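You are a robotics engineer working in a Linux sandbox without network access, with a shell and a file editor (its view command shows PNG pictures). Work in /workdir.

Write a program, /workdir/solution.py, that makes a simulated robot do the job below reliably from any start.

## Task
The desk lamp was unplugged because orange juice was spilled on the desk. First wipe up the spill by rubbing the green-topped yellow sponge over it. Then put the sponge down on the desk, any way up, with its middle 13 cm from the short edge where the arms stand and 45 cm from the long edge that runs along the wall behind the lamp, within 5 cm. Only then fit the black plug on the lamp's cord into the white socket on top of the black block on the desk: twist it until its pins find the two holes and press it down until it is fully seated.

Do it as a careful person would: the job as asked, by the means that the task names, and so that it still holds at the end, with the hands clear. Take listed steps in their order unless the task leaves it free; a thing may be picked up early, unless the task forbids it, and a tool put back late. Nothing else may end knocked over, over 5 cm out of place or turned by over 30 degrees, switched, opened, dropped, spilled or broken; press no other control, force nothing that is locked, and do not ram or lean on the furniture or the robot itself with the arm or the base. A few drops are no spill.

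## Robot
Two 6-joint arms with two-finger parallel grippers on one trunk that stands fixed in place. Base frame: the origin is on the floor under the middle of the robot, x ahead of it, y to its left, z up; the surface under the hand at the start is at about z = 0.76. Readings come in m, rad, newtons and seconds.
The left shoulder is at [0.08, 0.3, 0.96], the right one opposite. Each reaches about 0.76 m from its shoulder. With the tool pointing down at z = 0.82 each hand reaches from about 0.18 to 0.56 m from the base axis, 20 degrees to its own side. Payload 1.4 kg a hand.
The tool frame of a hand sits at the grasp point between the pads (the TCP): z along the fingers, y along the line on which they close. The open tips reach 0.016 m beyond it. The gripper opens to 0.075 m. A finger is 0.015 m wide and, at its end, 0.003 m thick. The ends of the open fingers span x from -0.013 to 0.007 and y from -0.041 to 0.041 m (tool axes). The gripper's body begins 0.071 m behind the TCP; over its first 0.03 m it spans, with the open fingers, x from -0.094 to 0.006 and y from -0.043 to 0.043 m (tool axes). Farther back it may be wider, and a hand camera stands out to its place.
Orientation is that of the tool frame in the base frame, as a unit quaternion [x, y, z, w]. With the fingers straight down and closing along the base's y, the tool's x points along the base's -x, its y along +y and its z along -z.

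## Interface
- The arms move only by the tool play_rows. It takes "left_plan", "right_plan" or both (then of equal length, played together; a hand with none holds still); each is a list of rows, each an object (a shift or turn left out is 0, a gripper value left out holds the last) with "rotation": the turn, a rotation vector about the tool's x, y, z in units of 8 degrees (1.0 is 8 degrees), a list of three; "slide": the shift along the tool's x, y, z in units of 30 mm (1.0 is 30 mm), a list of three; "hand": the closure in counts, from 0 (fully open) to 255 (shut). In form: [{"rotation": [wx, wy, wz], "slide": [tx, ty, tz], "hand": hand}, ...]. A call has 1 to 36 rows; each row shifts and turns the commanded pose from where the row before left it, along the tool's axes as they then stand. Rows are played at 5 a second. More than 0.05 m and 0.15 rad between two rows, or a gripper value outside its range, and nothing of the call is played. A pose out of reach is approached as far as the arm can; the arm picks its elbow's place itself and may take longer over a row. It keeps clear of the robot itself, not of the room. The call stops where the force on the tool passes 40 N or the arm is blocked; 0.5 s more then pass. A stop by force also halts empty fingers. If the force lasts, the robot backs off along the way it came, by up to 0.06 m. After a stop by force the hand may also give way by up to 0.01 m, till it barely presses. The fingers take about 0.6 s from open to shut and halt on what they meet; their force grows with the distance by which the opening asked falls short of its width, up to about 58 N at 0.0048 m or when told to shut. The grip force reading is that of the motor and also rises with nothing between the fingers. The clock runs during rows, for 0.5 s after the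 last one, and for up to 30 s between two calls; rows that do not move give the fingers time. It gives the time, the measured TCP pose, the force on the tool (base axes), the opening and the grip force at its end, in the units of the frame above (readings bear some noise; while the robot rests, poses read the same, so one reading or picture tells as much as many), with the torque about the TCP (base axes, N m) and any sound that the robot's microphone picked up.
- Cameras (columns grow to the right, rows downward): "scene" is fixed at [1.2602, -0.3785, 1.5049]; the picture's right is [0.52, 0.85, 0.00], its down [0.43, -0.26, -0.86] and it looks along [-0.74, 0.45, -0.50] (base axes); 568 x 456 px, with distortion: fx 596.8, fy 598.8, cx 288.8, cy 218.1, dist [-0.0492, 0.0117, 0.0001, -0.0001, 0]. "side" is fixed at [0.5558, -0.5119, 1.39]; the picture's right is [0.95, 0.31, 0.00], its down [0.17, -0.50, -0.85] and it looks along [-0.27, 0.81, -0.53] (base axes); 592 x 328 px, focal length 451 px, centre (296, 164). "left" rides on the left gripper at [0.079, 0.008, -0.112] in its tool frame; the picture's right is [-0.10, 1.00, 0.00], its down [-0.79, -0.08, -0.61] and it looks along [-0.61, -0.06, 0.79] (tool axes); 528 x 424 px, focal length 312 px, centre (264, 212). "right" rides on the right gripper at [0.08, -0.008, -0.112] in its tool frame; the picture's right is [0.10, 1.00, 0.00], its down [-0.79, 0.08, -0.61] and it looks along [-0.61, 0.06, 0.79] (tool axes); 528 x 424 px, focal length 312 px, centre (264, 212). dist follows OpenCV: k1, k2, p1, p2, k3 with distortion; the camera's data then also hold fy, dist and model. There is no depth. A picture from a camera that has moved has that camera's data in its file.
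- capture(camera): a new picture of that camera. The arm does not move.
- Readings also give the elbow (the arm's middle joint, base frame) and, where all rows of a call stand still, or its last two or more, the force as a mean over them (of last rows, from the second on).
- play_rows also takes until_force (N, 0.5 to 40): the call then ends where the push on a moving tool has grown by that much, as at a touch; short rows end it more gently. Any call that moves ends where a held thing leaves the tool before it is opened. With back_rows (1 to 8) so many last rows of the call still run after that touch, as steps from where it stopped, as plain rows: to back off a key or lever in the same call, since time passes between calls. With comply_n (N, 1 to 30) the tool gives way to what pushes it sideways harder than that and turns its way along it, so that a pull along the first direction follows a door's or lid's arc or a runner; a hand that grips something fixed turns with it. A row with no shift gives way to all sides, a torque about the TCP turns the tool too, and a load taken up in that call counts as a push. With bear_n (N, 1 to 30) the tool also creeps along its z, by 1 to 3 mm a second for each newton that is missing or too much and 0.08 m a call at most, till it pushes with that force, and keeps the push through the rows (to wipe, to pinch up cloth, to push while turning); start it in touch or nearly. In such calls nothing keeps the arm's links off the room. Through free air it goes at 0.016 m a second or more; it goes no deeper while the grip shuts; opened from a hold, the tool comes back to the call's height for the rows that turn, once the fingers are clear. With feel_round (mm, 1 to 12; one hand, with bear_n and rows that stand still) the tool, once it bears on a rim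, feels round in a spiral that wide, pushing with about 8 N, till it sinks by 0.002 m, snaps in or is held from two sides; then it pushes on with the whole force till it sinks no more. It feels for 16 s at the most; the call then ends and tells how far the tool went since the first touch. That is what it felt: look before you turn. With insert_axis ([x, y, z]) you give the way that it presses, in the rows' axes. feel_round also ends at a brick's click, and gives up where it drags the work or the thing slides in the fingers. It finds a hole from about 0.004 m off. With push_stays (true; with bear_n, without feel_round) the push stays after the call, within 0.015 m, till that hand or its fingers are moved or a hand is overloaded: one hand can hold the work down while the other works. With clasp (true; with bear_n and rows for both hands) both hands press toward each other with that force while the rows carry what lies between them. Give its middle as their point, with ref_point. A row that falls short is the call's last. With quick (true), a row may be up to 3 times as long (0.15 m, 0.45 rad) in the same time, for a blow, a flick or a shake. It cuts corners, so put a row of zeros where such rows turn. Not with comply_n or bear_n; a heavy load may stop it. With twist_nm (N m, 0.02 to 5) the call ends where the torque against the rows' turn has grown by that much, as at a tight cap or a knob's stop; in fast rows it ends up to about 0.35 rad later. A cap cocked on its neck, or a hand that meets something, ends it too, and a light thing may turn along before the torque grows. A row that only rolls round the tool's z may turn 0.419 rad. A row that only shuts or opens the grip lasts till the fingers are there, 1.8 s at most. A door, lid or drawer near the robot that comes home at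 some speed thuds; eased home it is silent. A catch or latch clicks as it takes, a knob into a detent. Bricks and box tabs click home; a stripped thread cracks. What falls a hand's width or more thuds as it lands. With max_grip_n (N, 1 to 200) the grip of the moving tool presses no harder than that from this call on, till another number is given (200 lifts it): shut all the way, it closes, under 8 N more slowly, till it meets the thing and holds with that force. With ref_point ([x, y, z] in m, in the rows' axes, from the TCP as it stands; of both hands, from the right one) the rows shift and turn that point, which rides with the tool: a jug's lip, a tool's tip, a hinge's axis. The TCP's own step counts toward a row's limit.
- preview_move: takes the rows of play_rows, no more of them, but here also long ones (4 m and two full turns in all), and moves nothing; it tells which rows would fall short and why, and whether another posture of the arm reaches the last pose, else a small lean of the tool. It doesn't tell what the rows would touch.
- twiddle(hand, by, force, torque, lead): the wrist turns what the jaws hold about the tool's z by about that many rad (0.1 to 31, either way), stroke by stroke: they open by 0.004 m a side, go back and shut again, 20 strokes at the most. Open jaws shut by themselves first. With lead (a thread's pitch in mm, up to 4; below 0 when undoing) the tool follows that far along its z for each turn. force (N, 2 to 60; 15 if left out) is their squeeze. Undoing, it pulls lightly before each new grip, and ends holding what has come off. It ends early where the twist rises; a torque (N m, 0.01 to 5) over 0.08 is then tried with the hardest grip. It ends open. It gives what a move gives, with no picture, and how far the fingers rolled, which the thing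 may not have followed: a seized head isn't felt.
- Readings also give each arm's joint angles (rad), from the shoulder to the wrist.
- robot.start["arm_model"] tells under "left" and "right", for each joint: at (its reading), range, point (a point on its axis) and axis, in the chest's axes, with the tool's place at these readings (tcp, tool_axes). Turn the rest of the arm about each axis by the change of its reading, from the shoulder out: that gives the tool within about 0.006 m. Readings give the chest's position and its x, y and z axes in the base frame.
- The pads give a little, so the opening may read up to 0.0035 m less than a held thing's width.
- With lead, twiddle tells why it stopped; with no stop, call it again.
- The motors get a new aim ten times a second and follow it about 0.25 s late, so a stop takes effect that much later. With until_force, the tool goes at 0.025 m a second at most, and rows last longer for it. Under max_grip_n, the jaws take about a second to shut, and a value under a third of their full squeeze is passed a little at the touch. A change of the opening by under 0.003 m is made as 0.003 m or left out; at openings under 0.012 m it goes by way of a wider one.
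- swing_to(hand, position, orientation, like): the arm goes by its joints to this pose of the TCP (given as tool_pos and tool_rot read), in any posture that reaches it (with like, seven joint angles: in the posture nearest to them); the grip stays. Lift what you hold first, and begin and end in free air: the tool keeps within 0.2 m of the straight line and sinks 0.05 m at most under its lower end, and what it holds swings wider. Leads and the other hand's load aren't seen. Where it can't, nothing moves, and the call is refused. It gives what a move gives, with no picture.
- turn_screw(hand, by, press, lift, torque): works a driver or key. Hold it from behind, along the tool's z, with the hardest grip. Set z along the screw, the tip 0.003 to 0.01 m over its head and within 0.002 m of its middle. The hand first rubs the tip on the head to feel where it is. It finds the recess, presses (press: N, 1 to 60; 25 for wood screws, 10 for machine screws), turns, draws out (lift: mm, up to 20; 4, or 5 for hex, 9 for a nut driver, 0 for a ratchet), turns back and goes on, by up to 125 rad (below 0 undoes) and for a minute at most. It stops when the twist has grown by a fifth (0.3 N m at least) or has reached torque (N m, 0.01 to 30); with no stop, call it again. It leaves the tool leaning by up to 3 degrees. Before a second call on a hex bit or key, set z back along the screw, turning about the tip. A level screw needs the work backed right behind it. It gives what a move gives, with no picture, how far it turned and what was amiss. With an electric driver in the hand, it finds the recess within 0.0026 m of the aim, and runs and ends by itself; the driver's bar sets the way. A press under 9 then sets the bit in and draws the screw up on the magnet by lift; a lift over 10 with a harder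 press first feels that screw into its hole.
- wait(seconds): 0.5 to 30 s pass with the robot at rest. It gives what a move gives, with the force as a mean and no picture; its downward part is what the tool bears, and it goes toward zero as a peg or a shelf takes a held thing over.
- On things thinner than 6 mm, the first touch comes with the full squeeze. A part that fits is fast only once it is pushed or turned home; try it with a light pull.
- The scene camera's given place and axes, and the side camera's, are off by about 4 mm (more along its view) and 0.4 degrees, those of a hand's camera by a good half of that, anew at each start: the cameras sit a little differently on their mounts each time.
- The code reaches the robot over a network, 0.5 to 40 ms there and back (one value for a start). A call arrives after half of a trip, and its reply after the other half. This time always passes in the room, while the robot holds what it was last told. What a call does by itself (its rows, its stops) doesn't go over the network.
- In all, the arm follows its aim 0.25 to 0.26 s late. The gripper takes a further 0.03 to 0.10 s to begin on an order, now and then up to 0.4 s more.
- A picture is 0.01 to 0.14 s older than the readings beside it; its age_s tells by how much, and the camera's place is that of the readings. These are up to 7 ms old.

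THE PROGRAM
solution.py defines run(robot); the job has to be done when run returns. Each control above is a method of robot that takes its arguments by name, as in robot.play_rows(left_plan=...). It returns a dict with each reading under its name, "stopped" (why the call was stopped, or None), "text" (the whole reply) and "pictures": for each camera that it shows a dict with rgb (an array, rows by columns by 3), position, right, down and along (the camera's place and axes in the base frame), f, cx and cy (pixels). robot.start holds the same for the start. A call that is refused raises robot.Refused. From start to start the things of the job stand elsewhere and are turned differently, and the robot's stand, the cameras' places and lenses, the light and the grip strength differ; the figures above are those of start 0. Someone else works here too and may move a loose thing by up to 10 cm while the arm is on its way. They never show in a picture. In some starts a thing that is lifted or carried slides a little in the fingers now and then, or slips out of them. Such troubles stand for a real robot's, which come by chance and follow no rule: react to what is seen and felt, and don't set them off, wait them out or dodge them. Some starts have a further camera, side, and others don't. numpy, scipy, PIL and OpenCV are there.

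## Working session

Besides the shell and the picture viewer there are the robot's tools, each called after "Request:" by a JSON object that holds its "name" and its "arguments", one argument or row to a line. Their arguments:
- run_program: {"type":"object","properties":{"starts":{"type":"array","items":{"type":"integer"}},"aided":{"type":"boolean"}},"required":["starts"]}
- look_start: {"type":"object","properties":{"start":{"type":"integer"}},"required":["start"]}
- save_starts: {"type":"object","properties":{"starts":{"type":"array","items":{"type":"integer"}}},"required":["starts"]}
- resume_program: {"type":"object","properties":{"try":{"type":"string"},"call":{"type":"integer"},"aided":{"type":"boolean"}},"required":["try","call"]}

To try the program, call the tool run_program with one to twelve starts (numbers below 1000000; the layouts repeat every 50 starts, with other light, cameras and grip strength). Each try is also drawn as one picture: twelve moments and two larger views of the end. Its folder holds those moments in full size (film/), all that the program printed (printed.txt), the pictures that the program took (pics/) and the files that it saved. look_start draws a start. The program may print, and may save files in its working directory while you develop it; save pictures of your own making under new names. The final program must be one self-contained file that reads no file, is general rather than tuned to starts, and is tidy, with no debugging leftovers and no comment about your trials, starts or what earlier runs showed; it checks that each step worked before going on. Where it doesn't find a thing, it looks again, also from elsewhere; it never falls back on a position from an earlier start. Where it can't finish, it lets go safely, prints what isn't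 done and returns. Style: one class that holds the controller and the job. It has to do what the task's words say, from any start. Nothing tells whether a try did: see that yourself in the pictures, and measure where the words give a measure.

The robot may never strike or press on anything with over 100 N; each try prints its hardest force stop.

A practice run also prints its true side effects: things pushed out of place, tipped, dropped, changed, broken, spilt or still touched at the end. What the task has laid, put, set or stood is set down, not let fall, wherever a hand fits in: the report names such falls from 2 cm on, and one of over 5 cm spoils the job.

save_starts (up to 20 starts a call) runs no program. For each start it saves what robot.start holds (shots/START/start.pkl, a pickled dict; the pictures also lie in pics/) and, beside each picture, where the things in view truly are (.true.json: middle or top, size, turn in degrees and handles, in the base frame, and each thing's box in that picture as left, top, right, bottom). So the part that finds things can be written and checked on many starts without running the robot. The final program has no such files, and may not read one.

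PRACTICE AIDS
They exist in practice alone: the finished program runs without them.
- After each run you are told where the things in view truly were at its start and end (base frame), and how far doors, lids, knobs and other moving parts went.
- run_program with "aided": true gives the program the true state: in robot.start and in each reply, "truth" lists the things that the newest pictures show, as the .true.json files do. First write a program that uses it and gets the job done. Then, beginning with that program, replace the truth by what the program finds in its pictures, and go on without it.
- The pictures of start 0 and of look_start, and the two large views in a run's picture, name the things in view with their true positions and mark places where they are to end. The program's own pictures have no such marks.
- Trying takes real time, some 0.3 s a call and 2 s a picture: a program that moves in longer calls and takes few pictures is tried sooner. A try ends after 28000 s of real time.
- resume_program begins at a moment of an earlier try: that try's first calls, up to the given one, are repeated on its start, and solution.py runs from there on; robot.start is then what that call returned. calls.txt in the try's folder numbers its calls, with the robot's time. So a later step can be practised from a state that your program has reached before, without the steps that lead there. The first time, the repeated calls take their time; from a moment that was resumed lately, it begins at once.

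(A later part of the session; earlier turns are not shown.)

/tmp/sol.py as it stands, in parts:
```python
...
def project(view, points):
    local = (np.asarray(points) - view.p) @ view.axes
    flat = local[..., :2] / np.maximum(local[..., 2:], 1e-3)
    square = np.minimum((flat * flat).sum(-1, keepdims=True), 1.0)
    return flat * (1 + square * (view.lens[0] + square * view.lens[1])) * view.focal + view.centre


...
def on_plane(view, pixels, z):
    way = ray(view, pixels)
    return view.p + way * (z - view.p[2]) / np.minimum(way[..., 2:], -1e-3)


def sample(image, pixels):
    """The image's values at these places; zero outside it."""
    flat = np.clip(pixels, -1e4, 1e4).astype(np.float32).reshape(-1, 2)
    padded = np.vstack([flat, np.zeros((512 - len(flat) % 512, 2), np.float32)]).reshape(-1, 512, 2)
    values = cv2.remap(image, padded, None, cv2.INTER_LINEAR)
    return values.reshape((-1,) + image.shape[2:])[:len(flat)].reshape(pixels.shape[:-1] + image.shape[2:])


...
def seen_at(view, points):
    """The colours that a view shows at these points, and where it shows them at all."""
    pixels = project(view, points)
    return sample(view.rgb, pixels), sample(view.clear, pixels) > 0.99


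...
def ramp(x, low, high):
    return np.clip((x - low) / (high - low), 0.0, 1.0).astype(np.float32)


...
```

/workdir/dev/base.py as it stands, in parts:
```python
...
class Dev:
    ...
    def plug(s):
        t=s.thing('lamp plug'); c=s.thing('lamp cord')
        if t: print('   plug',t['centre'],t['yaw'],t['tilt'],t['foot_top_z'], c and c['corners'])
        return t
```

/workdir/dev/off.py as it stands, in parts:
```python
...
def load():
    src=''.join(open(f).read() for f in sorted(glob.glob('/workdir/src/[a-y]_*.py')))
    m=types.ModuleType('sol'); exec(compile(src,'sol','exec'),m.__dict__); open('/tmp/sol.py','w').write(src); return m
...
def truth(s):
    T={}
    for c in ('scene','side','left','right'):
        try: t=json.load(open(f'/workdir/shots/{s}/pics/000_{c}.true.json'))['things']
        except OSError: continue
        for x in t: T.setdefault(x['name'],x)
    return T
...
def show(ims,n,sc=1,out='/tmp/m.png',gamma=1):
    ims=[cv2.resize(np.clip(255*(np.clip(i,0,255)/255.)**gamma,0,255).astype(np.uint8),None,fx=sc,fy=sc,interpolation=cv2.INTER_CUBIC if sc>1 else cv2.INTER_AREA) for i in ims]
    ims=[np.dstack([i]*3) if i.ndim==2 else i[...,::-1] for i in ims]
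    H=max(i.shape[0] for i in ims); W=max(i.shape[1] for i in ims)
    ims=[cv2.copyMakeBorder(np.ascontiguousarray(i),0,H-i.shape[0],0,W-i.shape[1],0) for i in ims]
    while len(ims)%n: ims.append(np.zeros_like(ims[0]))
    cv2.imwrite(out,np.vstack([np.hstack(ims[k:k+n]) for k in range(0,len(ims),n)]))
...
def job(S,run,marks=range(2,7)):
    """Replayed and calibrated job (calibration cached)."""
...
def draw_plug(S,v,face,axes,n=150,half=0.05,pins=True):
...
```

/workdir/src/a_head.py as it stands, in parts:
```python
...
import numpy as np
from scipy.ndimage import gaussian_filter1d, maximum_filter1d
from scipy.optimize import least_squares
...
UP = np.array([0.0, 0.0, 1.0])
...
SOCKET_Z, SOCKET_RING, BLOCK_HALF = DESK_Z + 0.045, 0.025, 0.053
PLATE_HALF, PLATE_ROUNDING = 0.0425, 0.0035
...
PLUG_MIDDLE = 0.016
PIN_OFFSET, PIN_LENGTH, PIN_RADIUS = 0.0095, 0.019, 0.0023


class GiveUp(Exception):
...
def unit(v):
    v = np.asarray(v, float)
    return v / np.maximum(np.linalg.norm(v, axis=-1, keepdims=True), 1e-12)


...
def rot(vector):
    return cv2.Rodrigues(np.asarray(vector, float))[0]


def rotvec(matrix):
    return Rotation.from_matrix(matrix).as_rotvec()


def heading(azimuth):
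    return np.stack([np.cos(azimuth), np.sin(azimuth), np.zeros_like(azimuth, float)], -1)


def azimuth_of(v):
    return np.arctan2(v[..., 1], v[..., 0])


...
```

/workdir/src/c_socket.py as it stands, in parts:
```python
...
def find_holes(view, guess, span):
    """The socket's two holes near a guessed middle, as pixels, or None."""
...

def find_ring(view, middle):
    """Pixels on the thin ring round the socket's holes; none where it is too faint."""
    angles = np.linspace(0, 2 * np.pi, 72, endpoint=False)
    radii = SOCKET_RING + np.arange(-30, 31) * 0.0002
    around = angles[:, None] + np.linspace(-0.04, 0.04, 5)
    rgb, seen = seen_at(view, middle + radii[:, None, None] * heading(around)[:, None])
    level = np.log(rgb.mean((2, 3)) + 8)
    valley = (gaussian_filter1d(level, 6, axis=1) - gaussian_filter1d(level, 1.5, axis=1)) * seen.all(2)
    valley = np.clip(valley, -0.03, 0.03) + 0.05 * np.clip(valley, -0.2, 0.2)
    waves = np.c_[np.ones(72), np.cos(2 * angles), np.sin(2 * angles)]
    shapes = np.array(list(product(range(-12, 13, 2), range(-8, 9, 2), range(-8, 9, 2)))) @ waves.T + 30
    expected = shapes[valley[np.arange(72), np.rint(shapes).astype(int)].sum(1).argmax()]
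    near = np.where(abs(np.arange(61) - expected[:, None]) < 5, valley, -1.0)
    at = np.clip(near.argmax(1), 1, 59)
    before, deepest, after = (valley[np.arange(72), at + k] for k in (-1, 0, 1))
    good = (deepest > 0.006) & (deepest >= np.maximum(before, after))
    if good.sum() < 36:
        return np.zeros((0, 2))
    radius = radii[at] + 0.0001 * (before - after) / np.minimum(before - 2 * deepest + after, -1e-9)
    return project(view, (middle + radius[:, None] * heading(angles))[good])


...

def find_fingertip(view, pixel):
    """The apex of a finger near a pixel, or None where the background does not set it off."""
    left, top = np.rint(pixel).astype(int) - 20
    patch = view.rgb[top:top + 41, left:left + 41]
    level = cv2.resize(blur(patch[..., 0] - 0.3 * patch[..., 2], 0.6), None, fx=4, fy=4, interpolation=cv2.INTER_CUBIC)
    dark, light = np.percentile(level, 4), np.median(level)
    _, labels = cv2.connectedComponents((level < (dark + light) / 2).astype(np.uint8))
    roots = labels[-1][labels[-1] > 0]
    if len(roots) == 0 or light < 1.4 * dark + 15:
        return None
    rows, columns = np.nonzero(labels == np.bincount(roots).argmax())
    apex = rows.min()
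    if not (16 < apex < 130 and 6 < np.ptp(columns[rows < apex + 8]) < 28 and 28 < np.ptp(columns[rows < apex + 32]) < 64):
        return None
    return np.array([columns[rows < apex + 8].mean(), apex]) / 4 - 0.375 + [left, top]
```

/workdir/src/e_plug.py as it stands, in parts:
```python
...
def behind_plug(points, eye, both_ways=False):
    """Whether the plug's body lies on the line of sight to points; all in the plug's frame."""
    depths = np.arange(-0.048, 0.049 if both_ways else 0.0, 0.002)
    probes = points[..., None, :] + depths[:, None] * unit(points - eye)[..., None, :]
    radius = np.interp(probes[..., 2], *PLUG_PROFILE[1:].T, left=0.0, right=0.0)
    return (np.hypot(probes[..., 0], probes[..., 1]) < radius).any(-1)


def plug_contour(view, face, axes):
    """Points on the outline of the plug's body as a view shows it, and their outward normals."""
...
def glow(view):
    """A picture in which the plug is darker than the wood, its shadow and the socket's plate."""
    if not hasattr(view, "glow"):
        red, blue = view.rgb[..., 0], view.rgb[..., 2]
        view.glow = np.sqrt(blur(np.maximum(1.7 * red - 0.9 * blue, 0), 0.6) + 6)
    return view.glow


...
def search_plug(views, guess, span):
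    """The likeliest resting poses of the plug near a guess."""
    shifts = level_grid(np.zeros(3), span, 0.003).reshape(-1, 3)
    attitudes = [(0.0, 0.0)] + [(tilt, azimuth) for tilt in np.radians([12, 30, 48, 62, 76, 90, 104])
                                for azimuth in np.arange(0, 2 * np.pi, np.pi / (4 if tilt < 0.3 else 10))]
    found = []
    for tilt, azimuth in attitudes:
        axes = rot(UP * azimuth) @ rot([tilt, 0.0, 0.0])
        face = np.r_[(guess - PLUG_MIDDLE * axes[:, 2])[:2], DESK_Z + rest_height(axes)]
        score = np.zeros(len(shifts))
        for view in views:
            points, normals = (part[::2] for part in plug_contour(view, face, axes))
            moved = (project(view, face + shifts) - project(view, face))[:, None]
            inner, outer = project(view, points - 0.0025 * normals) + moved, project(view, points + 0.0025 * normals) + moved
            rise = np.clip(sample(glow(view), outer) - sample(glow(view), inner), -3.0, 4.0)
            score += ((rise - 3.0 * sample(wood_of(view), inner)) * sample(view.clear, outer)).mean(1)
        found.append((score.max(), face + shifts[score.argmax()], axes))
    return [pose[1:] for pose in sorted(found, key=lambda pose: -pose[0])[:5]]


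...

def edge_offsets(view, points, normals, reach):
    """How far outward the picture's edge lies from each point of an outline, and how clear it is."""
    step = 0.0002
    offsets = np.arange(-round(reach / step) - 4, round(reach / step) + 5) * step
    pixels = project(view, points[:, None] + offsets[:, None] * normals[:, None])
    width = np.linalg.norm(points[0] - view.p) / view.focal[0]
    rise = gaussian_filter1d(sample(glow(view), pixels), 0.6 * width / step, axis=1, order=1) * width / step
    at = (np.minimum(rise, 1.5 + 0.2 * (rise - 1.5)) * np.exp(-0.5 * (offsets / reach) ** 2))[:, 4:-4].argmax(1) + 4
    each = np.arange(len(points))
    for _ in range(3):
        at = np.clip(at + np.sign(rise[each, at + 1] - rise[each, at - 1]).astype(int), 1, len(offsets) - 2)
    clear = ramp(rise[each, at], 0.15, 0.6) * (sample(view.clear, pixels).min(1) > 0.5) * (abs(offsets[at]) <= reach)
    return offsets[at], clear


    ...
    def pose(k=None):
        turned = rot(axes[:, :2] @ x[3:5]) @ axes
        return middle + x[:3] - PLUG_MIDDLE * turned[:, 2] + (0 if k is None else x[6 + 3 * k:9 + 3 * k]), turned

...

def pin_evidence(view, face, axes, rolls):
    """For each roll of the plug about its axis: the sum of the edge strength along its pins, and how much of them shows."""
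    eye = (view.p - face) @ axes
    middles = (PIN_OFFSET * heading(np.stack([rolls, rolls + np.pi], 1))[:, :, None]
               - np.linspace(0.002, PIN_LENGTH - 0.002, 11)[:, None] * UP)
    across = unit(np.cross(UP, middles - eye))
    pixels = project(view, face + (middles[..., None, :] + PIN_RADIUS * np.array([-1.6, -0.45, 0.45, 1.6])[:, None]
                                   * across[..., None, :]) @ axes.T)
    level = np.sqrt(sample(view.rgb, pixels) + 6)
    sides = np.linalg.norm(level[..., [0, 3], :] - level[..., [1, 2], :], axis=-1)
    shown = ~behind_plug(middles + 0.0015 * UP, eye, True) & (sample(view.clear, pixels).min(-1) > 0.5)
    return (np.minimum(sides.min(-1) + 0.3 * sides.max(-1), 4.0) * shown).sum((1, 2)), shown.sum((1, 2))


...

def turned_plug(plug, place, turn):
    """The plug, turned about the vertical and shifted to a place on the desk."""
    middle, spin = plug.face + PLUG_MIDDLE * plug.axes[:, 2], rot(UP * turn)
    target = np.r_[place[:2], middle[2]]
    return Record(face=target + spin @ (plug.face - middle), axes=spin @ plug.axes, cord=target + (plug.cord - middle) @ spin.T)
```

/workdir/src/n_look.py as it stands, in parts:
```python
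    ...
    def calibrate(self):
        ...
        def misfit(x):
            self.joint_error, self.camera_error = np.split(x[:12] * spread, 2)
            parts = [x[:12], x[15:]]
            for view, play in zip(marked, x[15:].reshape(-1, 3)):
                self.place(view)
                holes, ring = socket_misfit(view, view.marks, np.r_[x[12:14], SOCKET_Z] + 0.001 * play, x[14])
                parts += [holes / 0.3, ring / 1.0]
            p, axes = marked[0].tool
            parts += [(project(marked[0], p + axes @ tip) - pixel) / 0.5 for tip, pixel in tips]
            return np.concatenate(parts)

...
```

View /tmp/m.png

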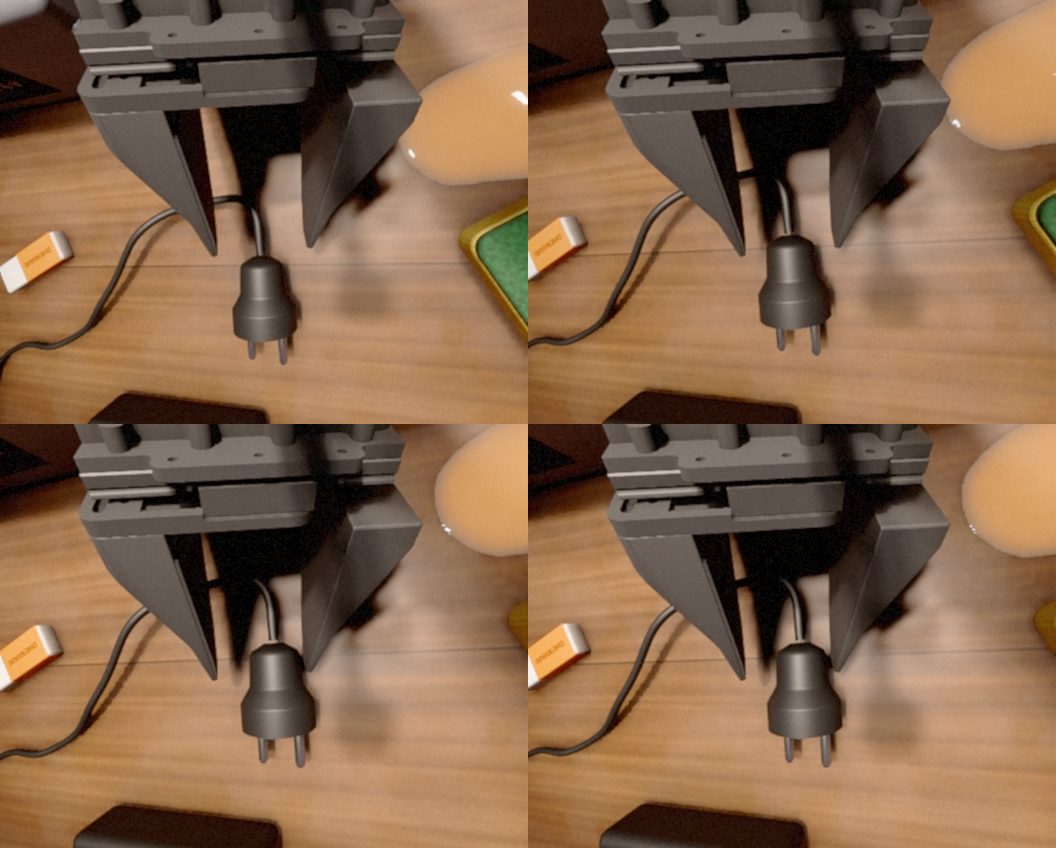

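```bash
cd /workdir && cp -r src /tmp/src_bak1 && python3 - <<'E'
import re
p='src/e_plug.py'; s=open(p).read()
a=s.index('def edge_offsets'); b=s.index('def pin_evidence')
s=s[:a]+'''def pin_contour(view, face, axes):
    """Points on the outlines of the pins as a view shows them, and their outward normals."""
    eye = (view.p - face) @ axes
    ends = np.array([[sign * PIN_OFFSET, 0.0, PIN_RADIUS - PIN_LENGTH] for sign in (-1, 1)])[:, None]
    across = unit(np.cross(UP, ends - eye))
    angles = np.radians(np.r_[[-90] * 6, -60:61:20, [90] * 6])[:, None]
    rises = np.r_[np.linspace(0.014, 0, 6), np.zeros(7), np.linspace(0, 0.014, 6)][:, None]
    normals = (np.sin(angles) * across + np.cos(angles) * unit(np.cross(across, ends - eye))).reshape(-1, 3)
    points = (ends + rises * UP).reshape(-1, 3) + PIN_RADIUS * normals
    keep = ~behind_plug(points + 0.0012 * UP, eye, True)
    return face + points[keep] @ axes.T, normals[keep] @ axes.T


def edge_offsets(view, points, normals, reach, shiny=False):
    """How far outward the picture's edge lies from each point of an outline, and how clear it is."""
    step = 0.0002
    offsets = np.arange(-round(reach / step) - 4, round(reach / step) + 5) * step
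    pixels = project(view, points[:, None] + offsets[:, None] * normals[:, None])
    width = np.linalg.norm(points[0] - view.p) / view.focal[0]
    level = np.sqrt(sample(view.rgb, pixels) @ PIN_CONTRASTS + 30) if shiny else sample(glow(view), pixels)
    rise = gaussian_filter1d(level, (0.8 if shiny else 0.6) * width / step, axis=1, order=1) * width / step
    if shiny:
        rise = np.linalg.norm(rise, axis=-1)
    at = (np.minimum(rise, 1.5 + 0.2 * (rise - 1.5)) * np.exp(-0.5 * (offsets / reach) ** 2))[:, 4:-4].argmax(1) + 4
    each = np.arange(len(points))
    for _ in range(3):
        at = np.clip(at + np.sign(rise[each, at + 1] - rise[each, at - 1]).astype(int), 1, len(offsets) - 2)
    clear = ramp(rise[each, at], 0.15, 0.6) * (sample(view.clear, pixels).min(1) > 0.5) * (abs(offsets[at]) <= reach)
    return offsets[at], clear


def fit_plug(views, start, spread, reaches=(0.004, 0.003, 0.002, 0.0015, 0.0012), play=0.0, expected=None, pins=False):
    """Draw the plug's outline onto the pictures' edges.

    The spread tells how far its middle, its attitude and the swell of its outline may be from what
    is expected; the play, how far each view may be off on its own.
    """
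    expected = expected or start
    spread = np.r_[spread, [max(play, 1e-6)] * 3 * len(views)]
    middle, axes, swell, shifts = middle_of(start), start.axes, start.swell, np.zeros((len(views), 3))
    for reach in reaches:
        rows, offsets, weights = [], [], []
        for (k, view), shiny in product(enumerate(views), (False, True)[:1 + (pins and reach < 0.0025)]):
            face = middle - PLUG_MIDDLE * axes[:, 2] + shifts[k]
            points, normals = (pin_contour if shiny else plug_contour)(view, face, axes)
            if len(points):
                offset, clear = edge_offsets(view, points + (not shiny) * swell * normals, normals, reach, shiny)
                row = np.zeros((len(points), len(spread)))
                row[:, :3] = row[:, 7 + 3 * k:10 + 3 * k] = normals
                row[:, 3:6], row[:, 6] = np.cross(points - middle, normals), not shiny
                rows.append(row), offsets.append(offset), weights.append(clear)
        rows, offsets, weights = np.vstack(rows), np.concatenate(offsets), np.concatenate(weights)
        off = np.r_[middle - middle_of(expected), rotvec(axes @ expected.axes.T), swell - expected.swell, shifts.ravel()]
        change = np.zeros(len(spread))
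        for _ in range(4):
            trust = weights / (1 + ((offsets - rows @ change) / (0.35 * reach)) ** 2) ** 2 / 0.0006 ** 2
            change = np.linalg.solve(rows.T * trust @ rows + np.diag(spread ** -2.0), rows.T * trust @ offsets - off / spread ** 2)
        middle, axes, swell = middle + change[:3], rot(change[3:6]) @ axes, swell + change[6]
        shifts = shifts + change[7:].reshape(-1, 3)
    face, misses = middle - PLUG_MIDDLE * axes[:, 2], offsets - rows @ change
    return Record(face=face, axes=axes, swell=swell, faces=face + shifts, match=(weights * (abs(misses) < 0.0007)).mean(),
                  score=(weights * np.exp(-0.5 * (misses / 0.0003) ** 2)).sum() - 0.5 * (((off + change) / spread) ** 2).sum())


def middle_of(plug):
    return plug.face + PLUG_MIDDLE * plug.axes[:, 2]


def moved_plug(plug, shift, turn=(0.0, 0.0, 0.0)):
    """The plug, shifted and turned about its middle."""
    middle, spin = middle_of(plug), rot(turn)
    moved = {name: middle + shift + (getattr(plug, name) - middle) @ spin.T for name in ("face", "cord") if hasattr(plug, name)}
    return Record(**{**vars(plug), **moved, "axes": spin @ plug.axes})


def fit_held_plug(views, hold, rolls):
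    """The plug's pose in the tool's frame, where it may have slid and turned between the pads."""
    views = [Record(**{**vars(view), "p": (view.p - view.tool[0]) @ view.tool[1], "axes": view.tool[1].T @ view.axes})
             for view in views]
    spread = [0.003, 0.002, 0.003, 0.15, 0.15, 0.15, 0.0001]
    starts = [moved_plug(hold, [x, 0.0, z], [0.0, tilt, 0.0])
              for x, z, tilt in product((0.0, -0.007, 0.007), (0.0, -0.007, 0.007), (0.0, -0.3, 0.3))]
    body = max((fit_plug(views, start, spread, expected=hold) for start in starts), key=lambda fit: fit.score)
    fits = []
    for roll in rolls:
        start, expected = (moved_plug(plug, 0.0, roll * plug.axes[:, 2]) for plug in (body, hold))
        fits.append(fit_plug(views, start, spread, (0.002, 0.0015, 0.001, 0.001), expected=expected, pins=True))
    return max(zip(fits, rolls), key=lambda pair: pair[0].score - 3.0 * abs(pair[1]))[0]


def mask_plug(view, face, axes):
    """Mark the part of a picture that the plug covers."""
    covered = np.zeros(view.clear.shape, np.uint8)
    pins = pin_contour(view, face, axes)[0]
    sides = (pins - face) @ axes[:, 0] > 0
    for outline in (plug_contour(view, face, axes)[0], pins[sides], pins[~sides]):
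        if len(outline):
            cv2.fillConvexPoly(covered, cv2.convexHull(np.rint(project(view, outline)).astype(np.int32)), 1)
    return Record(**{**vars(view), "clear": view.clear * (1 - cv2.dilate(covered, np.ones((7, 7), np.uint8)))})


'''+s[b:]
s=s.replace('''        found.append((score.max(), face + shifts[score.argmax()], axes))
    return [pose[1:] for pose in sorted(found, key=lambda pose: -pose[0])[:5]]''','''        found.append(Record(score=score.max(), face=face + shifts[score.argmax()], axes=axes, swell=0.0))
    return sorted(found, key=lambda plug: -plug.score)[:5]''')
a=s.index('def turned_plug'); s=s[:a].rstrip()+'\n'
open(p,'w').write(s)
p='src/a_head.py'; s=open(p).read()
s=s.replace("PIN_OFFSET, PIN_LENGTH, PIN_RADIUS = 0.0095, 0.019, 0.0023\n","PIN_OFFSET, PIN_LENGTH, PIN_RADIUS = 0.0095, 0.019, 0.0023\nPIN_CONTRASTS = np.array([[0.5, 1.2, 0.0], [0.5, 0.0, 0.0], [0.0, -0.1, 1.0]], np.float32)\n")
open(p,'w').write(s)

p='src/c_socket.py'; s=open(p).read()
a=s.index('def find_ring'); b=s.index('def find_fingertip')
s=s[:a]+'''def find_ring(view, middle, wave):
    """Pixels on the thin ring round the socket's holes, which may seem shifted (wave 1) or oval (wave 2)."""
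    angles = np.linspace(0, 2 * np.pi, 72, endpoint=False)
    radii = SOCKET_RING + np.arange(-30, 31) * 0.0002
    around = angles[:, None] + np.linspace(-0.04, 0.04, 5)
    rgb, seen = seen_at(view, middle + radii[:, None, None] * heading(around)[:, None])
    level = np.log(rgb.mean((2, 3)) + 8)
    seen = minimum_filter1d(seen.all(2), 13, axis=1)
    valley = (gaussian_filter1d(level, 6, axis=1) - gaussian_filter1d(level, 1.5, axis=1)) * seen
    valley = np.clip(valley, -0.03, 0.03) + 0.05 * np.clip(valley, -0.2, 0.2)
    waves = np.c_[np.ones(72), np.cos(wave * angles), np.sin(wave * angles)]
    shapes = np.array(list(product(range(-12, 13, 2), range(-10, 11, 2), range(-10, 11, 2)))) @ waves.T + 30
    expected = shapes[valley[np.arange(72), np.rint(shapes).astype(int)].sum(1).argmax()]
    near = np.where(abs(np.arange(61) - expected[:, None]) < 5, valley, -1.0)
    at = np.clip(near.argmax(1), 1, 59)
    before, deepest, after = (valley[np.arange(72), at + k] for k in (-1, 0, 1))
    good = (deepest > 0.006) & (deepest >= np.maximum(before, after))
    if good.sum() < max(0.55 * seen[:, 30].sum(), 20):
        return np.zeros((0, 2))
    radius = radii[at] + 0.0001 * (before - after) / np.minimum(before - 2 * deepest + after, -1e-9)
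    return project(view, (middle + radius[:, None] * heading(angles))[good])


def find_outline(view, middle, azimuth):
    """Pixels on the plate's rounded edges that face away from the camera, and how far out they should seem."""
    pixels, widths = [], []
    depths = PLATE_HALF + np.arange(-60, 61) * 0.0002
    each = np.arange(23)
    for outward in heading(azimuth + np.arange(4) * np.pi / 2):
        slant = (PLATE_HALF - (view.p - middle) @ outward) / (view.p[2] - SOCKET_Z)
        lines = middle + 0.003 * (each[:, None, None] - 11) * np.cross(UP, outward) + depths[:, None] * outward
        rgb, seen = seen_at(view, lines)
        grey = rgb[..., 2]
        drop = -gaussian_filter1d(grey, 2, axis=1, order=1) * minimum_filter1d(seen, 25, axis=1)
        at = drop[:, 12:-12].argmax(1) + 12
        good = (drop[each, at] > 0) & (grey[each, at + 12] < 0.7 * grey[each, at - 12]) & (slant > -0.2)
        if good.sum() >= 5:
            slope = np.median([(at[j] - at[i]) / (j - i) for i, j in combinations(each[good], 2)])
            good &= abs(at - slope * each - np.median((at - slope * each)[good])) < 5
        if good.sum() >= 5:
            pixels += list(project(view, lines[each, at][good]))
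            widths += [PLATE_HALF - PLATE_ROUNDING * (1 + slant - np.hypot(1, slant))] * good.sum()
    return np.reshape(pixels, (-1, 2)), np.array(widths)


def socket_misfit(view, marks, middle, azimuth):
    """How far the holes, the ring and the plate's edges miss a socket at this place, in units of their noise."""
    hole_misses = np.zeros(0)
    if marks.holes is not None:
        holes = project(view, middle + np.outer([-1, 1], heading(azimuth) * PIN_OFFSET))
        if (holes[1] - holes[0]) @ (marks.holes[1] - marks.holes[0]) < 0:
            holes = holes[::-1]
        hole_misses = (holes - marks.holes).ravel() / 0.3
    pixels = np.vstack([marks.ring, marks.outline])
    points = on_plane(view, pixels, middle[2]) - middle
    outward = unit(points)
    square = outward[len(marks.ring):]
    square[:] = heading(azimuth + np.rint((azimuth_of(square) - azimuth) / (np.pi / 2)) * np.pi / 2)
    beyond = (points * outward).sum(1) - np.r_[np.full(len(marks.ring), SOCKET_RING), marks.widths]
    rim = middle + points - outward * beyond[:, None]
    expected = project(view, rim)
    along = unit(project(view, rim + 1e-4 * np.cross(UP, outward)) - expected)
    off = pixels - expected
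    return np.r_[hole_misses, (off[:, 0] * along[:, 1] - off[:, 1] * along[:, 0]) / np.where(np.arange(len(off)) < len(marks.ring), 1.0, 1.2)]


def socket_marks(view, guess, span):
    """What a view shows of the socket near a guessed place, or None."""
    holes = find_holes(view, guess, span)
    if holes is None:
        return None
    ends = on_plane(view, holes, SOCKET_Z)
    ring = find_ring(view, ends.mean(0), 2)
    outline, widths = find_outline(view, ends.mean(0), azimuth_of(ends[1] - ends[0]))
    return Record(holes=holes, ring=ring, outline=outline, widths=widths) if len(ring) + len(outline) >= 20 else None


def track_socket(view, middle, azimuth):
    """Where one view shows the socket whose place is nearly known, or None; its holes may be hidden."""
    x, spread = np.zeros(4), np.array([0.003, 0.003, 0.002, 0.015])
    for close in (False, True):
        seen = middle + x[:3]
        outline, widths = find_outline(view, seen, azimuth + x[3])
        marks = Record(holes=find_holes(view, seen, 0.003) if close else None, outline=outline, widths=widths,
                       ring=find_ring(view, seen, 1) if close else np.zeros((0, 2)))
        fit = least_squares(lambda x: np.r_[x / spread, socket_misfit(view, marks, middle + x[:3], azimuth + x[3])],
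                            x, x_scale=spread, loss="soft_l1", max_nfev=20)
        x = fit.x
    if (abs(fit.fun[4:]) < 1.5).sum() < 16:
        return None
    return Record(middle=middle + x[:3], azimuth=azimuth + x[3], marks=marks)


'''+s[b:]
open(p,'w').write(s)
p='src/n_look.py'; s=open(p).read()
s=s.replace('''                holes, ring = socket_misfit(view, view.marks, np.r_[x[12:14], SOCKET_Z] + 0.001 * play, x[14])
                parts += [holes / 0.3, ring / 1.0]
''','''                parts.append(socket_misfit(view, view.marks, np.r_[x[12:14], SOCKET_Z] + 0.001 * play, x[14]))
''')
open(p,'w').write(s)
p='src/a_head.py'; s=open(p).read()
s=s.replace("gaussian_filter1d, maximum_filter1d","gaussian_filter1d, maximum_filter1d, minimum_filter1d")
open(p,'w').write(s)
E
cat > /tmp/t21.py <<'E'
import sys,time; sys.path.insert(0,'/workdir/dev')
from off import *
np.set_printoptions(precision=2,suppress=True,linewidth=200)
S=load()
d=job(S,'024_start39')
n,k=d.notes[0]; hold=S.Record(**k['hold'],swell=0.0)
ims=[]
for v in d.views[n:]:
    t=time.time(); h=S.fit_held_plug([v],hold,np.radians([0,-15,15])); p,a=v.tool; face=p+a@h.face; axes=a@h.axes; t1=time.time()
    s=S.track_socket(S.mask_plug(v,face,axes),d.socket,d.desk_azimuth)
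    print((h.face-hold.face)*1000,np.degrees(S.rotvec(hold.axes.T@h.axes)),h.match,h.score,h.swell*1000,'centre',(face+0.011*axes[:,2])*1000,v.truth['lamp plug']['centre'],'sock',(s.middle-d.socket)*1000,np.degrees(s.azimuth),s.marks.holes is not None,len(s.marks.ring),len(s.marks.outline),t1-t,time.time()-t1)
    v2=S.Record(**vars(v)); v2.rgb=v.rgb.copy()
    for u in np.rint(np.vstack([s.marks.ring,s.marks.outline])).astype(int): v2.rgb[u[1],u[0]]=(255,0,0)
    ims.append(draw_plug(S,v2,face,axes,450,0.07))
show(ims,3)
E
rm -f /tmp/cal_*; python3 /tmp/t21.py
```

```text
[-1.15  0.54  6.35] [-0.44  1.41 11.79] 0.5631068 39.550618264286044 -0.051107233591558124 centre [533.81 375.03 845.9 ] [0.534, 0.376, 0.845] sock [-0.59  1.51  0.55] 0.5993962144779548 False 67 39 0.17620611190795898 0.024840116500854492
[ 0.47 -0.12  1.23] [-0.1  -0.84  6.34] 0.45870855 35.44806251515455 -0.0038159255995845083 centre [530.65 378.89 840.62] [0.533, 0.375, 0.838] sock [-0.43  1.78  0.65] 0.45639465487395736 False 60 35 0.1687941551208496 0.02576756477355957
[-1.15  0.4   5.52] [ 0.53  1.53 -2.29] 0.56564456 38.58663242031567 -0.04048739867627039 centre [536.61 377.42 836.06] [0.537, 0.377, 0.835] sock [-0.48  2.12  0.62] 0.5226070420691177 False 59 33 0.18316292762756348 0.027112245559692383
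```

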